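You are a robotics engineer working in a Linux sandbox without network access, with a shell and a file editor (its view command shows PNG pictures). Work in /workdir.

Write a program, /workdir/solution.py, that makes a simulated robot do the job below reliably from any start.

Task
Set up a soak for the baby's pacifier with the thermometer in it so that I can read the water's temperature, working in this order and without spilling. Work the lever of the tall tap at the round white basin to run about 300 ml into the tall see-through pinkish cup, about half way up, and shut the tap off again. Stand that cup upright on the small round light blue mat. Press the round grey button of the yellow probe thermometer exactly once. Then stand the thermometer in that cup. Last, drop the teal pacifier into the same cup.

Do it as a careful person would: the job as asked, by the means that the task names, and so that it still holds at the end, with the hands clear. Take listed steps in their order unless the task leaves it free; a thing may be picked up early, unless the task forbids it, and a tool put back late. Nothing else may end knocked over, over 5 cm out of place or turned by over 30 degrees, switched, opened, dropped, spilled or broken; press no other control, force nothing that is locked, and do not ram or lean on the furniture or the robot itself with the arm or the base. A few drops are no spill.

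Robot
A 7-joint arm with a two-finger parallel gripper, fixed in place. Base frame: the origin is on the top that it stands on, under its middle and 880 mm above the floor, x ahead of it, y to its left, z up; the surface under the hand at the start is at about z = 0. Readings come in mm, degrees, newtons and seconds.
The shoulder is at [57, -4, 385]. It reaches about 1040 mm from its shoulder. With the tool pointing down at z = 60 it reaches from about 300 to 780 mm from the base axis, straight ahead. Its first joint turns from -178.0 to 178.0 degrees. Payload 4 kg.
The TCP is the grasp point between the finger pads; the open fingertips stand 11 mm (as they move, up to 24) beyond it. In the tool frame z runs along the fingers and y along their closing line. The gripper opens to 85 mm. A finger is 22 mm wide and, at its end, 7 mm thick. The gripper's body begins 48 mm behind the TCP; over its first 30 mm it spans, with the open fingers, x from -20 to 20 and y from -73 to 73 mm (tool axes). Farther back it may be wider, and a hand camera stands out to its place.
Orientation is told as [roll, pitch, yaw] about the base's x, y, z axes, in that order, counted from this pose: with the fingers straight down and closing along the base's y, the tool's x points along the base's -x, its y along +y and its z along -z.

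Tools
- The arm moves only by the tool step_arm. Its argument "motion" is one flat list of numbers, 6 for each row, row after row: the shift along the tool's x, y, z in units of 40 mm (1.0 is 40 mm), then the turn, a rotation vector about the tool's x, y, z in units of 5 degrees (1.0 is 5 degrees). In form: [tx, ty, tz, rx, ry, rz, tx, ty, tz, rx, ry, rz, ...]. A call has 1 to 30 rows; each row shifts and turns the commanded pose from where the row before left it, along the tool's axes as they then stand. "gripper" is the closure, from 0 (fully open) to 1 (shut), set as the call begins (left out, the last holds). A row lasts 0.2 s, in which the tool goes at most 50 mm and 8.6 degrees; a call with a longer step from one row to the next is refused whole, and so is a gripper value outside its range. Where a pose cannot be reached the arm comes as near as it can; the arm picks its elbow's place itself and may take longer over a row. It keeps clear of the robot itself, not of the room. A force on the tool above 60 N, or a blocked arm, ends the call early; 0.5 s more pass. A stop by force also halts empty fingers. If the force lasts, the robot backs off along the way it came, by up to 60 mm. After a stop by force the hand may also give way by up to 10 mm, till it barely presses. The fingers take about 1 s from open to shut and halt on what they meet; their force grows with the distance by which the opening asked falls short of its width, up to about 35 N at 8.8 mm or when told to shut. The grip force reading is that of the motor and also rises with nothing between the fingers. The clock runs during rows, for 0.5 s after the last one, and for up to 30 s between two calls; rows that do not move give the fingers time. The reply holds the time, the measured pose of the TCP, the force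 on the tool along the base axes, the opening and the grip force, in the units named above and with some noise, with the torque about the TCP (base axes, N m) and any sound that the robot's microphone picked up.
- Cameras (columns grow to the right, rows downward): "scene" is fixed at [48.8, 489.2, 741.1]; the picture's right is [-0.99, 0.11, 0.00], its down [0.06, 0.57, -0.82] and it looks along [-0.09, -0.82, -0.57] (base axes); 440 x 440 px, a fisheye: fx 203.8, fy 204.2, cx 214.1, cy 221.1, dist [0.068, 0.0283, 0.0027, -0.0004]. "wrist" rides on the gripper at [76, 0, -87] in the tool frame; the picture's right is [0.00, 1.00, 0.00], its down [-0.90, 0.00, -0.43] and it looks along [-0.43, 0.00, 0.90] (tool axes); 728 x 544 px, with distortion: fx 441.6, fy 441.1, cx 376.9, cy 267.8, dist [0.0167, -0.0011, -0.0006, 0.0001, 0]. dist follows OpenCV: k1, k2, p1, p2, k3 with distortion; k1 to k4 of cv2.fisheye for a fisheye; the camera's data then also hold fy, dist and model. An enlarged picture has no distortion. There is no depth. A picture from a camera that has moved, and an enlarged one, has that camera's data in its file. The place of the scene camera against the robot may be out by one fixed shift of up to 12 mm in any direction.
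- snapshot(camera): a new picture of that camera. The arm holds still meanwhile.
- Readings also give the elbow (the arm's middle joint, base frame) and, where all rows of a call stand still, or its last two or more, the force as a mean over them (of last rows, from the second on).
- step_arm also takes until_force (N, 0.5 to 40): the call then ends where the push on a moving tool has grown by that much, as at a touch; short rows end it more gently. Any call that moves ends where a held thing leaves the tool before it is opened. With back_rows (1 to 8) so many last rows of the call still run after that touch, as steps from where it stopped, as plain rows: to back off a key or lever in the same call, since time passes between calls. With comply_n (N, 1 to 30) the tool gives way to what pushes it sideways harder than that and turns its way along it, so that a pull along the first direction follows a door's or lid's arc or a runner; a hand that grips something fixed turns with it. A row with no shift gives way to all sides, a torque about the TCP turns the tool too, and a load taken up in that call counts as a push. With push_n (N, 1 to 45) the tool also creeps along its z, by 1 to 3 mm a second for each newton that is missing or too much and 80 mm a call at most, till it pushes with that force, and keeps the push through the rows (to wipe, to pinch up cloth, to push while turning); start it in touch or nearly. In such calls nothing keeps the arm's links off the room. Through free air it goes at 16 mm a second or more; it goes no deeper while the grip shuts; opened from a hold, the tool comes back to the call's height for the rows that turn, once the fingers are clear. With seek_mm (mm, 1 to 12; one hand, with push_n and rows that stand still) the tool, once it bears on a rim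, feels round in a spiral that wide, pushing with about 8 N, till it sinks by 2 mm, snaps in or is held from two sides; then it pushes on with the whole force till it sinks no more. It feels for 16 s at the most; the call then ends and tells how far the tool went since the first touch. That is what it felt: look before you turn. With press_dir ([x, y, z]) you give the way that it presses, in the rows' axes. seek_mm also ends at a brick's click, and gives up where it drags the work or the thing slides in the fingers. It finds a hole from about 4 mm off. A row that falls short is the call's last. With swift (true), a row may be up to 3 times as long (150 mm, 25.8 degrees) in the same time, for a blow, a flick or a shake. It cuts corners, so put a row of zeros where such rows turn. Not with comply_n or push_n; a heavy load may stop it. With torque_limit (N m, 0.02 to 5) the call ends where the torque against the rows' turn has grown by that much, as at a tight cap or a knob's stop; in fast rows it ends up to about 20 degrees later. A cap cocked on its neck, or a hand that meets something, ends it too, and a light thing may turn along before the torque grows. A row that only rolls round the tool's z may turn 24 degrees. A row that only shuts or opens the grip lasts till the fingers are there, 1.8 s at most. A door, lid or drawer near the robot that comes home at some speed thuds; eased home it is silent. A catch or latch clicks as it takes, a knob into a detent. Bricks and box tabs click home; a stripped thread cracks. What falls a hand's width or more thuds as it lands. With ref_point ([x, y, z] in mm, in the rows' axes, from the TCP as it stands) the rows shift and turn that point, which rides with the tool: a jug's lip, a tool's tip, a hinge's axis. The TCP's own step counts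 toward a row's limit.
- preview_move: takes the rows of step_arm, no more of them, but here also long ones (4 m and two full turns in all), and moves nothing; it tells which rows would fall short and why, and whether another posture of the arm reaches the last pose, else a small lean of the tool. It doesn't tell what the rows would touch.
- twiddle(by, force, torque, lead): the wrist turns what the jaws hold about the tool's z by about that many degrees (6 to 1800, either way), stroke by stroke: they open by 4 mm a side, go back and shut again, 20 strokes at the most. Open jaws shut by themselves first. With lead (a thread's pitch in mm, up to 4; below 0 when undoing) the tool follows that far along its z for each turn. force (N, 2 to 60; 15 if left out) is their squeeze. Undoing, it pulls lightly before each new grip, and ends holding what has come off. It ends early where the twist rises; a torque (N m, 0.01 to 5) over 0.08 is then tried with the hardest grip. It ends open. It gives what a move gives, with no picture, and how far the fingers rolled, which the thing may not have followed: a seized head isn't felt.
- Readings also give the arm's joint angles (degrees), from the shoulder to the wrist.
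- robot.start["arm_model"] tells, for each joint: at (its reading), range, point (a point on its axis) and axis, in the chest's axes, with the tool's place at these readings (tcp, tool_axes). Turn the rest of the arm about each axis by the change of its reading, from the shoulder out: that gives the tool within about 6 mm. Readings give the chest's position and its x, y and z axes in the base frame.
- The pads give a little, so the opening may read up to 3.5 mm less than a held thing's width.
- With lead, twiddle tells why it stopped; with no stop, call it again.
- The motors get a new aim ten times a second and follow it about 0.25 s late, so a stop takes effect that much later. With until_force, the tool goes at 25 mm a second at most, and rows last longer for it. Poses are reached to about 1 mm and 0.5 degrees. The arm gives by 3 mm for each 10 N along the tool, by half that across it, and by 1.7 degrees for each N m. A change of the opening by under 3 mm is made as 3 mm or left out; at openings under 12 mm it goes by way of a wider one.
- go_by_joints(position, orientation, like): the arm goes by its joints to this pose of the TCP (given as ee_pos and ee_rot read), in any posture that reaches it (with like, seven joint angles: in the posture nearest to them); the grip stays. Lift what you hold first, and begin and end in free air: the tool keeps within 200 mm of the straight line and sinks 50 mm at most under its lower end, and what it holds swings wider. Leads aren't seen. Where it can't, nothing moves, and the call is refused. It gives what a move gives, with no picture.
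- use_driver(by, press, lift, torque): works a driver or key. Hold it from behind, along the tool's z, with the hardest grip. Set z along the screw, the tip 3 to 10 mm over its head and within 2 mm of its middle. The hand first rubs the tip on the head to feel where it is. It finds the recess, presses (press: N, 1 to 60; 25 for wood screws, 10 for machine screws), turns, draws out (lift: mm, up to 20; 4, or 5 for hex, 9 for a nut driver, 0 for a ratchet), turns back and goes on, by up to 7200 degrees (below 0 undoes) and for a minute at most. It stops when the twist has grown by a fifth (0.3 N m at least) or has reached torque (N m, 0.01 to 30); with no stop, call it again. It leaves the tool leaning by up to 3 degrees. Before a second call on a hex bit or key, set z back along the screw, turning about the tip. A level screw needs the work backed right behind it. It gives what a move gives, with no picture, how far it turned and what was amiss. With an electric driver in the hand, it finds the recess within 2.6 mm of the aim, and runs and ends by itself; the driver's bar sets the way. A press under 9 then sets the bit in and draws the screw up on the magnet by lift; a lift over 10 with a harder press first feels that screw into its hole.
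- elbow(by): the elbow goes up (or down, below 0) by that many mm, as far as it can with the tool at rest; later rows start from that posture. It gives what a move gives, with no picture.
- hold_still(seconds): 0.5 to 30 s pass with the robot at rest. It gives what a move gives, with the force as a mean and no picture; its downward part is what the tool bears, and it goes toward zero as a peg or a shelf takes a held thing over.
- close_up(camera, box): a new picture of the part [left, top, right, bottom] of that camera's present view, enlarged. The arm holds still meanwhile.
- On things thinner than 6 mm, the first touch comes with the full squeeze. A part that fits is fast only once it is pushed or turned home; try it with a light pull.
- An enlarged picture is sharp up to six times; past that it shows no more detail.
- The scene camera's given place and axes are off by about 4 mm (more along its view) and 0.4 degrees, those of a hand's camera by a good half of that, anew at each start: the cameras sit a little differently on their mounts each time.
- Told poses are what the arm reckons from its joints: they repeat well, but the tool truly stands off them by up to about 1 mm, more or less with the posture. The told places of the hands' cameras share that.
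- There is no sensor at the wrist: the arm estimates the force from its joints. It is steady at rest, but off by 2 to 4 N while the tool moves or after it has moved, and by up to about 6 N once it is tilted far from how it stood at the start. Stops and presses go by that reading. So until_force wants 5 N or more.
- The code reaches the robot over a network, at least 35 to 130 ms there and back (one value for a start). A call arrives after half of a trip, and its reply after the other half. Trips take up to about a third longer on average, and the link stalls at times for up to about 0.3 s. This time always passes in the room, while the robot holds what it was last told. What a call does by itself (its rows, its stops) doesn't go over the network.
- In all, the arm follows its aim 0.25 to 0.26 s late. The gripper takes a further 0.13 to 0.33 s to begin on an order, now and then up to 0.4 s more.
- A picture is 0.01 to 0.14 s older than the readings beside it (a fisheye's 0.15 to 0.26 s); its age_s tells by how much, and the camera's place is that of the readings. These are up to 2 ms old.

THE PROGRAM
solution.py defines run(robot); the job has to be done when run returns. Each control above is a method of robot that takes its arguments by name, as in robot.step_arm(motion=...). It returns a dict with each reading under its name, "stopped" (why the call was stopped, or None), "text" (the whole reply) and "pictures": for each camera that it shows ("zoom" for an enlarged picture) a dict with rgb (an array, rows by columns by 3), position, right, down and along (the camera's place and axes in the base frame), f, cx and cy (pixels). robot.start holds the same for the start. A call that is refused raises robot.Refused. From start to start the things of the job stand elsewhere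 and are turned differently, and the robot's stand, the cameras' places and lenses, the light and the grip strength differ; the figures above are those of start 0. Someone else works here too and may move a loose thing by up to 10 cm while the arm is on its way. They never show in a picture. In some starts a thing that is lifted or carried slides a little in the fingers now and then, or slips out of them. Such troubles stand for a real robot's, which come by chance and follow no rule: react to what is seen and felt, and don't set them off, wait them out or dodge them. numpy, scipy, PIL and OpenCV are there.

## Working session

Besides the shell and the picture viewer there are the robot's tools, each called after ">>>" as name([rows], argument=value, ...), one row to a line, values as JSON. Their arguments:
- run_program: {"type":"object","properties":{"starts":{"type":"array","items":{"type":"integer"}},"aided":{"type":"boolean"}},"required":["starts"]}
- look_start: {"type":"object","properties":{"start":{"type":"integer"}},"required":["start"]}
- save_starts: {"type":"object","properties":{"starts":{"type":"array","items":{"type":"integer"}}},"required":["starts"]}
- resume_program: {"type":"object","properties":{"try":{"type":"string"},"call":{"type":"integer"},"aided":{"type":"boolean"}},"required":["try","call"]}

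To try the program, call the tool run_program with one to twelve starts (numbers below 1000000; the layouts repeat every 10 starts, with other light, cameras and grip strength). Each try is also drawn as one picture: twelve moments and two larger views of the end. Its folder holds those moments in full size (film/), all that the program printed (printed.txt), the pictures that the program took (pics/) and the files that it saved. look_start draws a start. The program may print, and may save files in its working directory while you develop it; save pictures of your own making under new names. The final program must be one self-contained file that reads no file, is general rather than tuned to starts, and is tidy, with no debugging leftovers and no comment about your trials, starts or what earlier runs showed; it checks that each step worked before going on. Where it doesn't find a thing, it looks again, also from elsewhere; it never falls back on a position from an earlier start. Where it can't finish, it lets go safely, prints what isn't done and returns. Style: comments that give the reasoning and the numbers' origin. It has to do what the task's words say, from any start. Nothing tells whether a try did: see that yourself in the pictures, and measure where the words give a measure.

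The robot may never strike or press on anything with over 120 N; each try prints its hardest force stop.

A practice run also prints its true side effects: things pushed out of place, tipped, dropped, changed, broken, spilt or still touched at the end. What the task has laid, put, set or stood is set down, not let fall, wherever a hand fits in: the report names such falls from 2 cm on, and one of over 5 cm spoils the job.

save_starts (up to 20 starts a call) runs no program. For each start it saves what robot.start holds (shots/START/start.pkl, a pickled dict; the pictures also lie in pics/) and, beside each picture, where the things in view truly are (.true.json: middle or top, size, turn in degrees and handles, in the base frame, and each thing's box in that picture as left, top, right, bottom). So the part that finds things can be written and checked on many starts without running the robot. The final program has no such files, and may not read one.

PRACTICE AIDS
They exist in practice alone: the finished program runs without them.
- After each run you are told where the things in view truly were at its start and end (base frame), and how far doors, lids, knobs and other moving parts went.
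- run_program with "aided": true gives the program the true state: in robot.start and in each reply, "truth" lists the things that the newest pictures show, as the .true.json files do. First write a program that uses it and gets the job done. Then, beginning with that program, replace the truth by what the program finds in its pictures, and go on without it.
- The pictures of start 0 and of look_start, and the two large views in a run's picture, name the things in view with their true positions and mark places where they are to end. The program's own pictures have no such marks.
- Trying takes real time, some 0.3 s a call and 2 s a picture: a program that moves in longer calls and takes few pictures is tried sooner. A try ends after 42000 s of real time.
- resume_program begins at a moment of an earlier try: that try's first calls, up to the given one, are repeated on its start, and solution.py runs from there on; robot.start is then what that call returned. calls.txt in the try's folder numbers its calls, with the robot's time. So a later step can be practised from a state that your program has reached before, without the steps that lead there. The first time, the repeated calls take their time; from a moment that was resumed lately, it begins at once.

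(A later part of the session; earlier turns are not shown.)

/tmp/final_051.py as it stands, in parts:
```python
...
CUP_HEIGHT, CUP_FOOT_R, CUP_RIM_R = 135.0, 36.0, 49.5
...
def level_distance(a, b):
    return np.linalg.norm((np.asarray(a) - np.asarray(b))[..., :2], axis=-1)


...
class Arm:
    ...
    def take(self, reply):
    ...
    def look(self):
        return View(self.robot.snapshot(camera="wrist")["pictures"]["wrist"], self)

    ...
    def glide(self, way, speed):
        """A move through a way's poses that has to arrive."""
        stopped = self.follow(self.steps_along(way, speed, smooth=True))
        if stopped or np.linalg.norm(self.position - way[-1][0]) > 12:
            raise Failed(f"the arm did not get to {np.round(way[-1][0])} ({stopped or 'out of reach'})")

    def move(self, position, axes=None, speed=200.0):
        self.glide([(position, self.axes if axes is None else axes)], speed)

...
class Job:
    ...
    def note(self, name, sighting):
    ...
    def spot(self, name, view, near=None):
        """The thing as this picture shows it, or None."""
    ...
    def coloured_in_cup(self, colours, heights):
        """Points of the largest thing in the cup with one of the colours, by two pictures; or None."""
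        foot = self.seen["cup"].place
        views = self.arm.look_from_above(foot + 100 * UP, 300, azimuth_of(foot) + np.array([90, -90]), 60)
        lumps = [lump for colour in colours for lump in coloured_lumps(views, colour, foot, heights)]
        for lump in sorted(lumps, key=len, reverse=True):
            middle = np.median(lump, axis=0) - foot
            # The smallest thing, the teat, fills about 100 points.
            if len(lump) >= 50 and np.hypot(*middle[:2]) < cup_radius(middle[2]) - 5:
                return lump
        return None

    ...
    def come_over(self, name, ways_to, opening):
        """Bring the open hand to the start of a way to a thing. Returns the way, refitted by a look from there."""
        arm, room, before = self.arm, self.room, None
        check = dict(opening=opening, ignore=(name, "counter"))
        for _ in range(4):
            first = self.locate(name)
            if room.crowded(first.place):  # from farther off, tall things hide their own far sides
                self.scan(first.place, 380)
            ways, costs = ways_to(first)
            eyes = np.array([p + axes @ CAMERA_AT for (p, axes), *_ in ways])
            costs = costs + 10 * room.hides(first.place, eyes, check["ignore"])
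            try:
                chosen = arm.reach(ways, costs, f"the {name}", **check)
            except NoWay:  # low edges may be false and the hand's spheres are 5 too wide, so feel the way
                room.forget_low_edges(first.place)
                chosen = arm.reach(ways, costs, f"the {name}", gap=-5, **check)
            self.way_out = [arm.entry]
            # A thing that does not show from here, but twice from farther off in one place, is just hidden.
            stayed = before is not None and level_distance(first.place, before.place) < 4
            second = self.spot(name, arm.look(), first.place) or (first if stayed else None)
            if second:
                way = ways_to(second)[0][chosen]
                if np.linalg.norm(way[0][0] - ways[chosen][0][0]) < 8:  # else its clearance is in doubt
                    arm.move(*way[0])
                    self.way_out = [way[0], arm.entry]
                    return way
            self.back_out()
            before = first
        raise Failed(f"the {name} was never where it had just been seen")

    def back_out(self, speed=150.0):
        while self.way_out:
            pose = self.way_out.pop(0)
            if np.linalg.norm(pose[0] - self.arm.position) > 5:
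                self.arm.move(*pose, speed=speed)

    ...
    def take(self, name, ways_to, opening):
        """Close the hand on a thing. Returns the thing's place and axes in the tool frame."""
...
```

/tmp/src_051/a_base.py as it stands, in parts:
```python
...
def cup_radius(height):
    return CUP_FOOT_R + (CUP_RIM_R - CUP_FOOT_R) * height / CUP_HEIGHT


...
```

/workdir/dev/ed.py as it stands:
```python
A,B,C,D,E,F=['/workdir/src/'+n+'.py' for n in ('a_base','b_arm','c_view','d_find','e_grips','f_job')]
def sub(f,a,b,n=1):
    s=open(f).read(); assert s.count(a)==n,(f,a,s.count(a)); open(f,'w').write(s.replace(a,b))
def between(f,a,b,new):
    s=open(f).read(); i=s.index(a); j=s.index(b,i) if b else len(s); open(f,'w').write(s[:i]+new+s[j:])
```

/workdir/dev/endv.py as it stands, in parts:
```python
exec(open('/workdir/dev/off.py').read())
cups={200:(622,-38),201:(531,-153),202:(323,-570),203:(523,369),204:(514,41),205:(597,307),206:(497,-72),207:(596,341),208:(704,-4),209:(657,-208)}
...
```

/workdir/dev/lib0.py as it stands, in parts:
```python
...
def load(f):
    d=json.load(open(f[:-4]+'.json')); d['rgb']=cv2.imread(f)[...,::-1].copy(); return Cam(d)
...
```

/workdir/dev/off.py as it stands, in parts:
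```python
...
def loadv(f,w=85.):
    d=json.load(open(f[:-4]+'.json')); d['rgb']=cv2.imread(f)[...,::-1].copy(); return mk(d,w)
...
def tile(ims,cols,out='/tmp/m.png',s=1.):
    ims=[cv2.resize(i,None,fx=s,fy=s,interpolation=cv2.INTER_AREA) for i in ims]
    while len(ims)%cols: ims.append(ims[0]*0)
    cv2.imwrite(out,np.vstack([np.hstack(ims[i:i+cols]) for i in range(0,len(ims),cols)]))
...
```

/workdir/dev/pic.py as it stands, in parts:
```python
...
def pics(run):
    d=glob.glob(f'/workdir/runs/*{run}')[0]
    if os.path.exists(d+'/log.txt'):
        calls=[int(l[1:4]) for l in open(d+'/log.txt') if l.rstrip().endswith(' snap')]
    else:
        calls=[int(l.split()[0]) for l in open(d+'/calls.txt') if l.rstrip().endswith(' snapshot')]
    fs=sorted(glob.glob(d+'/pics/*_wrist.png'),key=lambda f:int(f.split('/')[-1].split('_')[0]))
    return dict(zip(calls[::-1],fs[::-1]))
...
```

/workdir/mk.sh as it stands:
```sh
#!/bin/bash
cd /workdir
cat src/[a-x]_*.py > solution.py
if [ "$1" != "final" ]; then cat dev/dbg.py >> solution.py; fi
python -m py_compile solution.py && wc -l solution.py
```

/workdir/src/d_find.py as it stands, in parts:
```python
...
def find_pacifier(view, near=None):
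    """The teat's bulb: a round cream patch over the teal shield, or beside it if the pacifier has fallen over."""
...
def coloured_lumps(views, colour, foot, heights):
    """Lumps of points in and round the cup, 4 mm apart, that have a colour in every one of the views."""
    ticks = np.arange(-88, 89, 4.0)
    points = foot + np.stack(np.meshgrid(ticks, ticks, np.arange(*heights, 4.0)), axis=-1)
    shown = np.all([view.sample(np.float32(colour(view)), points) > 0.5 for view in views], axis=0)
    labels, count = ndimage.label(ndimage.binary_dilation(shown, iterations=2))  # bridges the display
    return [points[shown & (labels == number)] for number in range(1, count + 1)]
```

View /tmp/m.png

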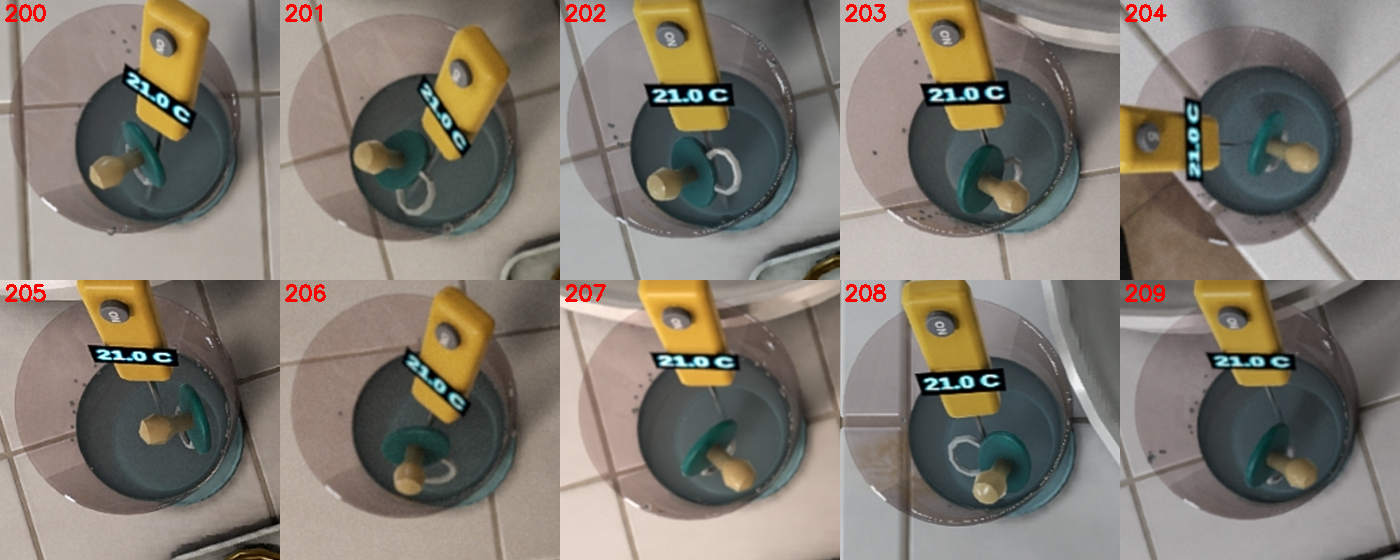

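```bash
cd /workdir && python - <<'EOF'
import sys,json,numpy as np
sys.path.insert(0,'/workdir/dev'); from pic import pics
for run,lo in (('051_start204',135),('051_start207',160)):
    P=pics(run); print(run)
    for c in sorted(P):
        if c>lo:
            j=json.load(open(P[c][:-4]+'.json')); print(c,*np.round(j['position']).astype(int),end=' | ')
    print()
EOF
```

```text
051_start204
138 365 108 94 | 143 430 35 418 | 144 430 35 418 | 148 473 -5 438 | 150 476 -1 440 | 152 477 -1 299 | 159 454 96 400 | 161 464 -23 400 | 163 431 34 418 | 165 451 74 459 | 167 460 -47 459 | 169 474 60 400 | 171 482 -60 400 | 174 714 -403 311 | 176 703 -396 401 | 178 749 -396 400 | 180 701 -352 401 | 182 659 -396 401 | 184 703 -442 400 | 188 784 -390 184 | 196 512 40 427 | 203 467 135 400 | 205 476 15 400 | 
051_start207
161 705 273 401 | 163 659 228 401 | 165 705 183 401 | 173 467 266 393 | 175 524 368 400 | 177 583 266 401 | 179 525 369 400 | 181 584 263 401 | 183 708 230 370 | 185 704 229 401 | 187 750 229 401 | 189 704 275 401 | 191 659 229 401 | 193 705 184 400 | 197 745 311 174 | 201 777 253 316 | 203 704 229 401 | 205 750 228 401 | 207 703 273 401 | 209 660 227 401 | 211 704 184 401 | 215 746 310 173 | 219 709 217 352 | 221 705 229 401 | 223 750 228 401 | 225 706 273 401 | 227 660 228 401 | 229 706 183 400 | 233 746 310 175 | 237 710 217 352 | 239 705 229 401 | 241 750 229 401 | 243 705 274 401 | 245 659 228 400 | 247 706 183 400 | 251 746 310 175 | 256 467 267 394 | 258 524 369 400 | 260 584 263 400 | 262 524 369 400 | 264 584 264 401 | 266 709 217 352 | 268 704 229 401 | 270 750 229 400 | 272 705 274 402 | 274 660 229 401 | 276 706 183 400 | 280 768 317 173 | 284 778 253 315 | 286 704 228 401 | 288 749 229 401 | 290 703 274 401 | 292 659 229 401 | 294 705 183 400 | 298 744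 325 167 | 307 468 267 394 | 314 525 368 400 | 316 584 264 401 | 
```

```bash
cd /workdir && python - <<'EOF'
exec(open('/workdir/dev/off.py').read())
ims=[]
for run,cs in (('051_start204',(152,159,161,163)),('051_start207',(197,251,280,298))):
    P=pics(run)
    for c in cs:
        im=cv2.imread(P[c]); cv2.putText(im,f'{run[-3:]}:{c}',(4,34),0,1.2,(0,0,255),3); ims.append(im)
tile(ims,4,s=0.52)
EOF
```

```text
(no output)
```

View /tmp/m.png

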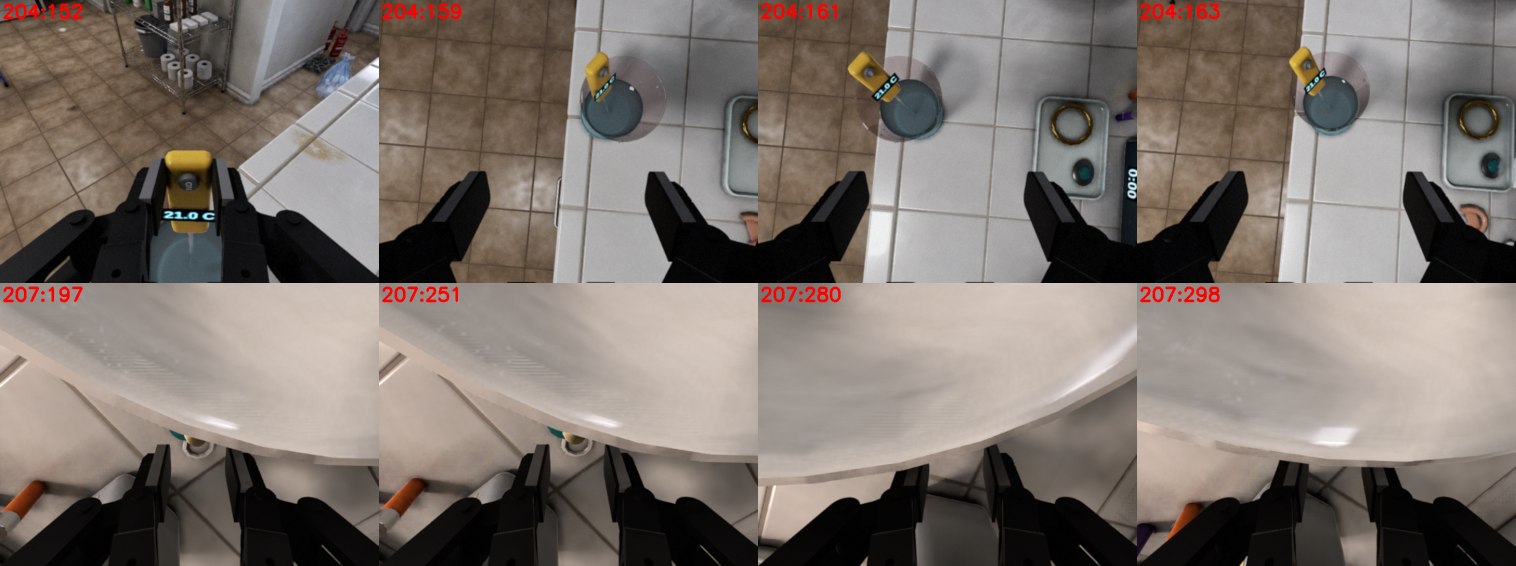

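```bash
cd /workdir && grep -n "def body_yellow" -A8 src/d_find.py | cut -d- -f2-; grep -h "def coloured_lumps" -A26 src/d_find.py; python - <<'EOF'
exec(open('/workdir/dev/off.py').read())
def lv(f,w):
    v=loadv(f,w); j=json.load(open(f[:-4]+'.json')); v.rgb=cv2.undistort(v.rgb,v.lens,np.array(j['dist'])); return v
P=pics('051_start207')
for c,w in ((183,85),(197,32),(201,85),(215,32),(219,85),(233,32),(251,32),(280,32),(298,32)):
    s=find_pacifier(lv(P[c],w),np.array([768,248,26.])); print(c,s.place,round(s.score,2),round(s.angle),s.roll)
P=pics('051_start204'); foot=np.array([514,41,4.])
for cs in ((159,161),(165,167),(169,171)):
    L=coloured_lumps([lv(P[c],85) for c in cs],body_yellow,foot,(80,185))
    print(cs,[(len(l),(np.median(l,axis=0)-foot).round().tolist(),round(cup_radius(np.median(l,axis=0)[2]-4)-5)) for l in sorted(L,key=len,reverse=True)[:3]])
EOF
```

```text
374:def body_yellow(view):
    return view.yellow > 0.35


def shield_teal(view):
    """Broad patches only, and no bright ones: the thermometer's digits have this hue too."""
    return ndimage.binary_opening((view.red < -0.4) & (view.light < -0.3), np.ones((5, 5)))


def coloured_lumps(views, colour, foot, heights):
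    """Lumps of points in and round the cup, 4 mm apart, that have a colour in every one of the views."""
    ticks = np.arange(-88, 89, 4.0)
    points = foot + np.stack(np.meshgrid(ticks, ticks, np.arange(*heights, 4.0)), axis=-1)
    shown = np.all([view.sample(np.float32(colour(view)), points) > 0.5 for view in views], axis=0)
    labels, count = ndimage.label(ndimage.binary_dilation(shown, iterations=2))  # bridges the display
    return [points[shown & (labels == number)] for number in range(1, count + 1)]
183 [768.1 249.   26. ] 0.94 21 0.0
197 [0. 0. 0.] 0.0 0 0.0
201 [768.  248.1  26. ] 0.96 21 0.0
215 [771.  236.9   8.5] 0.65 70 90
219 [768.8 248.1  26. ] 0.94 19 0.0
233 [771.  236.7   8.5] 0.71 68 90
251 [770.6 237.3   8.5] 0.68 70 90
280 [0. 0. 0.] 0.0 0 0.0
298 [0. 0. 0.] 0.0 0 0.0
(159, 161) [(594, [28.0, 40.0, 128.0], 44)]
(165, 167) [(689, [24.0, 40.0, 132.0], 44)]
(169, 171) [(714, [20.0, 40.0, 128.0], 44)]
```

```bash
cd /workdir && cat > dev/q6.py <<'EOF'
exec(open('/workdir/dev/off.py').read())
def lv(f,w=85):
    v=loadv(f,w); j=json.load(open(f[:-4]+'.json')); v.rgb=cv2.undistort(v.rgb,v.lens,np.array(j['dist'])); return v
cups={190:(623,-34),191:(532,-153),192:(325,-569),193:(522,366),194:(516,41),195:(597,304),196:(503,-72),197:(595,340),198:(697,-7),199:(662,-207),
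200:(622,-38),201:(531,-153),202:(323,-570),203:(523,369),204:(514,41),205:(597,307),206:(497,-72),207:(596,341),208:(704,-4),209:(657,-208)}
for s,c in list(cups.items())+[(204,(514,41,0))]:
    P=pics(f'start{s}' if s not in (193,196) else f'048_start{s}'); foot=np.array([*c[:2],4.])
    vs=[lv(P[k]) for k in (sorted(P)[-2:] if len(c)==2 else (159,161))]; out=[]
    for t in (0.35,0.45,0.55,0.65,0.8):
        L=sorted(coloured_lumps(vs,lambda v:v.yellow>t,foot,(80,185)),key=len,reverse=True)
        out.append('%4d/%2.0f'%(len(L[0]),np.hypot(*(np.median(L[0],axis=0)-foot)[:2])) if L else '   none')
    print(s,*out)
print(np.percentile(vs[1].yellow[50:300,20:120],[10,50,90,99]).round(2).tolist())
P=pics('051_start202')
for k in sorted(P):
    if 84<k<112: print(k,*np.round(json.load(open(P[k][:-4]+'.json'))['position']).astype(int),end=' | ')
EOF
python dev/q6.py; echo; awk '$1>=92&&$1<=112{printf "%s:%s:%s ", $1,$2,substr($4,1,4)}' runs/051_start202/calls.txt
```

```text
190  731/39  584/39  345/43   74/41    none
191  699/41  559/43  332/43   33/49    none
192  925/34  795/34  609/34  120/34    none
193  880/38  776/42  595/38  136/38    none
194  844/38  711/38  487/43  114/46    none
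195  978/34  848/34  682/34  232/34    none
196  592/40  448/40  275/43   46/45    none
197  838/41  683/41  502/41   29/45    none
198  930/32  821/32  617/32  275/32    none
199  839/41  694/41  499/41   40/49    none
200  907/37  771/37  542/37   88/34    none
201  860/34  710/34  447/38    9/42    none
202 1025/34  874/32  664/32  234/38    none
203  975/34  859/34  669/34   99/40    none
204  395/46  290/48  149/48   66/48    none
205  792/41  653/41  500/45   16/39    none
206  835/34  737/34  499/34   45/34    none
207  800/41  652/41  454/41   26/45    none
208  995/33  899/33  708/33  326/29    none
209  781/38  660/38  465/38   77/47    none
204  594/49  451/49  281/51   92/49    none
[0.0, 0.03, 0.05, 0.07]
86 222 -831 359 | 89 321 -619 330 | 91 283 -497 323 | 93 321 -620 329 | 97 479 -806 325 | 111 321 -619 329 | 
92:173.1:go_b 93:173.2:snap 94:175.1:step 95:177.3:go_b 96:180.3:go_b 97:180.4:snap 98:181.3:step 99:185.2:step 100:186.8:step 101:188.2:step 102:189.2:step 103:197.1:step 104:197.9:step 105:200.8:step 106:202.2:step 107:204.6:step 108:206.0:step 109:210.4:go_b 110:212.2:step 111:212.3:snap 112:215.1:go_b 
```

```bash
cd /workdir && sed -i 's/for t in (0.35,0.45,0.55,0.65,0.8)/for t in (0.35,)/; s/out.append(.*/out.append("z%.0f"%(np.median(L[0],axis=0)-foot)[2])/; s/print(s,\*out)/print(s,*out,end=" ")/' dev/q6.py && sed -i '/^print(np.percentile/,$d' dev/q6.py && python dev/q6.py; echo; cat > solution.py <<'EOF'
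def run(robot):
    s = robot.start
    print(s["ee_pos"], s["ee_rot"], s["width"], s["ft_force"], s["joint angles"], s.get("stopped"))
    for _ in range(2):
        r = robot.hold_still(seconds=0.7)
        print(r["ee_pos"], r["ee_rot"], r["width"], r["ft_force"])
EOF
```

```text
190 z128 191 z124 192 z116 193 z124 194 z120 195 z120 196 z132 197 z124 198 z116 199 z128 200 z124 201 z124 202 z120 203 z120 204 z132 205 z128 206 z120 207 z128 208 z120 209 z124 204 z128 
```

>>> resume_program(try="051_start202", call=101)

```text
start 202: the program ran to its end; ended at 191 s after 2 calls; force stops 0; side effects: clear cup is still touched; picture: runs/052_start202/film.png
truly, at the start (base frame, mm): measuring cup middle [548.0, -447.0, 68.0], turned -134.0 degrees; drip mat middle [325.0, -572.0, 2.0], turned 3.0 degrees; probe thermometer middle [273.0, -269.0, 7.0], turned -46.0 degrees; pacifier middle [401.0, -471.0, 17.0], turned -112.0 degrees
truly, at the end (base frame, mm): measuring cup middle [439.0, -845.0, 100.0], turned -152.0 degrees; drip mat middle [325.0, -572.0, 2.0], turned 3.0 degrees; probe thermometer middle [273.0, -269.0, 7.0], turned -46.0 degrees; pacifier middle [401.0, -471.0, 17.0], turned -112.0 degrees; counter tap middle [273.0, -952.0, 152.0], turned to 0.0 degrees (shut 0.0, open 45.0); automatic soap dispenser middle [174.0, -696.0, 85.0], turned 135.0 degrees; rinse cup middle [799.0, -756.0, 35.0], turned -135.0 degrees; gold bangle middle [209.0, -527.0, 9.0], turned 135.0 degrees
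truly, parts that move: counter tap turns from 0 (shut) to 45 (open) degrees: 0 at the start, 0 to 13.3 on the way, 0 at the end; nail care drawer slides from 0 (shut) to 380 (open) mm: 0 at the start, 0 to 0 on the way, 0 at the end
[475.5, -821.6, 148.6] [7.6, 47.3, 122.7] 10.0 [0.8, 0.0, -4.2] [-60.7, 75.5, 3.7, 39.5, 6.7, 17.6, -6.1] None
[476.8, -823.6, 159.8] [8.1, 47.9, 123.0] 10.0 [1.7, -1.4, -4.0]
[476.8, -823.5, 159.5] [8.1, 47.8, 123.0] 10.0 [1.5, -1.5, -3.9]
```

```bash
cd /workdir && cp /tmp/final_051.py solution.py && wc -l solution.py
```

```text
1900 solution.py
```

```bash
cd /workdir && cat > /tmp/e3.py <<'EOF'
exec(open('/workdir/dev/ed.py').read())
sub(B,'''        if stopped or np.linalg.norm(self.position - way[-1][0]) > 12:
            raise''','''        if not stopped and np.linalg.norm(self.position - way[-1][0]) > 12:
            self.take(self.robot.hold_still(seconds=1.0))  # far out and with a load, the arm lags
        if stopped or np.linalg.norm(self.position - way[-1][0]) > 12:
            raise''')
sub(F,'''            # The smallest thing, the teat, fills about 100 points.
            if len(lump) >= 50 and np.hypot(*middle[:2]) < cup_radius(middle[2]) - 5:
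''','''            # The smallest thing, the teat, fills about 100 points. From above, what leans
            # on the rim seems up to 20 mm farther out than it is.
            slack = 10 if middle[2] > CUP_HEIGHT - 25 else -5
            if len(lump) >= 50 and np.hypot(*middle[:2]) < cup_radius(middle[2]) + slack:
''')
between(F,'''            # A thing that does not show from here, but twice''','''            self.back_out()
            before = first''','''            # From here a thing may be hidden, or half hidden and misread. Then two
            # looks from farther off that show it in one place are to be believed.
            stayed = before is not None and level_distance(first.place, before.place) < 4
            for sighting in filter(None, (self.spot(name, arm.look(), first.place), stayed and first)):
                way = ways_to(sighting)[0][chosen]
                if np.linalg.norm(way[0][0] - ways[chosen][0][0]) < 8:  # else its clearance is in doubt
                    self.note(name, sighting)
                    arm.move(*way[0])
                    self.way_out = [way[0], arm.entry]
                    return way
''')
EOF
python /tmp/e3.py && ./mk.sh final && diff /tmp/final_051.py solution.py; awk 'length>116{print FILENAME": "FNR}' solution.py; rm -rf /tmp/src_053; cp -r src /tmp/src_053; cp solution.py /tmp/final_053.py
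```

```text
1905 solution.py
393a394,395
>         if not stopped and np.linalg.norm(self.position - way[-1][0]) > 12:
>             self.take(self.robot.hold_still(seconds=1.0))  # far out and with a load, the arm lags
1446,1447c1448,1451
<             # The smallest thing, the teat, fills about 100 points.
<             if len(lump) >= 50 and np.hypot(*middle[:2]) < cup_radius(middle[2]) - 5:
---
>             # The smallest thing, the teat, fills about 100 points. From above, what leans
>             # on the rim seems up to 20 mm farther out than it is.
>             slack = 10 if middle[2] > CUP_HEIGHT - 25 else -5
>             if len(lump) >= 50 and np.hypot(*middle[:2]) < cup_radius(middle[2]) + slack:
1481c1485,1486
<             # A thing that does not show from here, but twice from farther off in one place, is just hidden.
---
>             # From here a thing may be hidden, or half hidden and misread. Then two
>             # looks from farther off that show it in one place are to be believed.
1483,1485c1488,1489
<             second = self.spot(name, arm.look(), first.place) or (first if stayed else None)
<             if second:
<                 way = ways_to(second)[0][chosen]
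---
>             for sighting in filter(None, (self.spot(name, arm.look(), first.place), stayed and first)):
>                 way = ways_to(sighting)[0][chosen]
1486a1491
>                     self.note(name, sighting)
```

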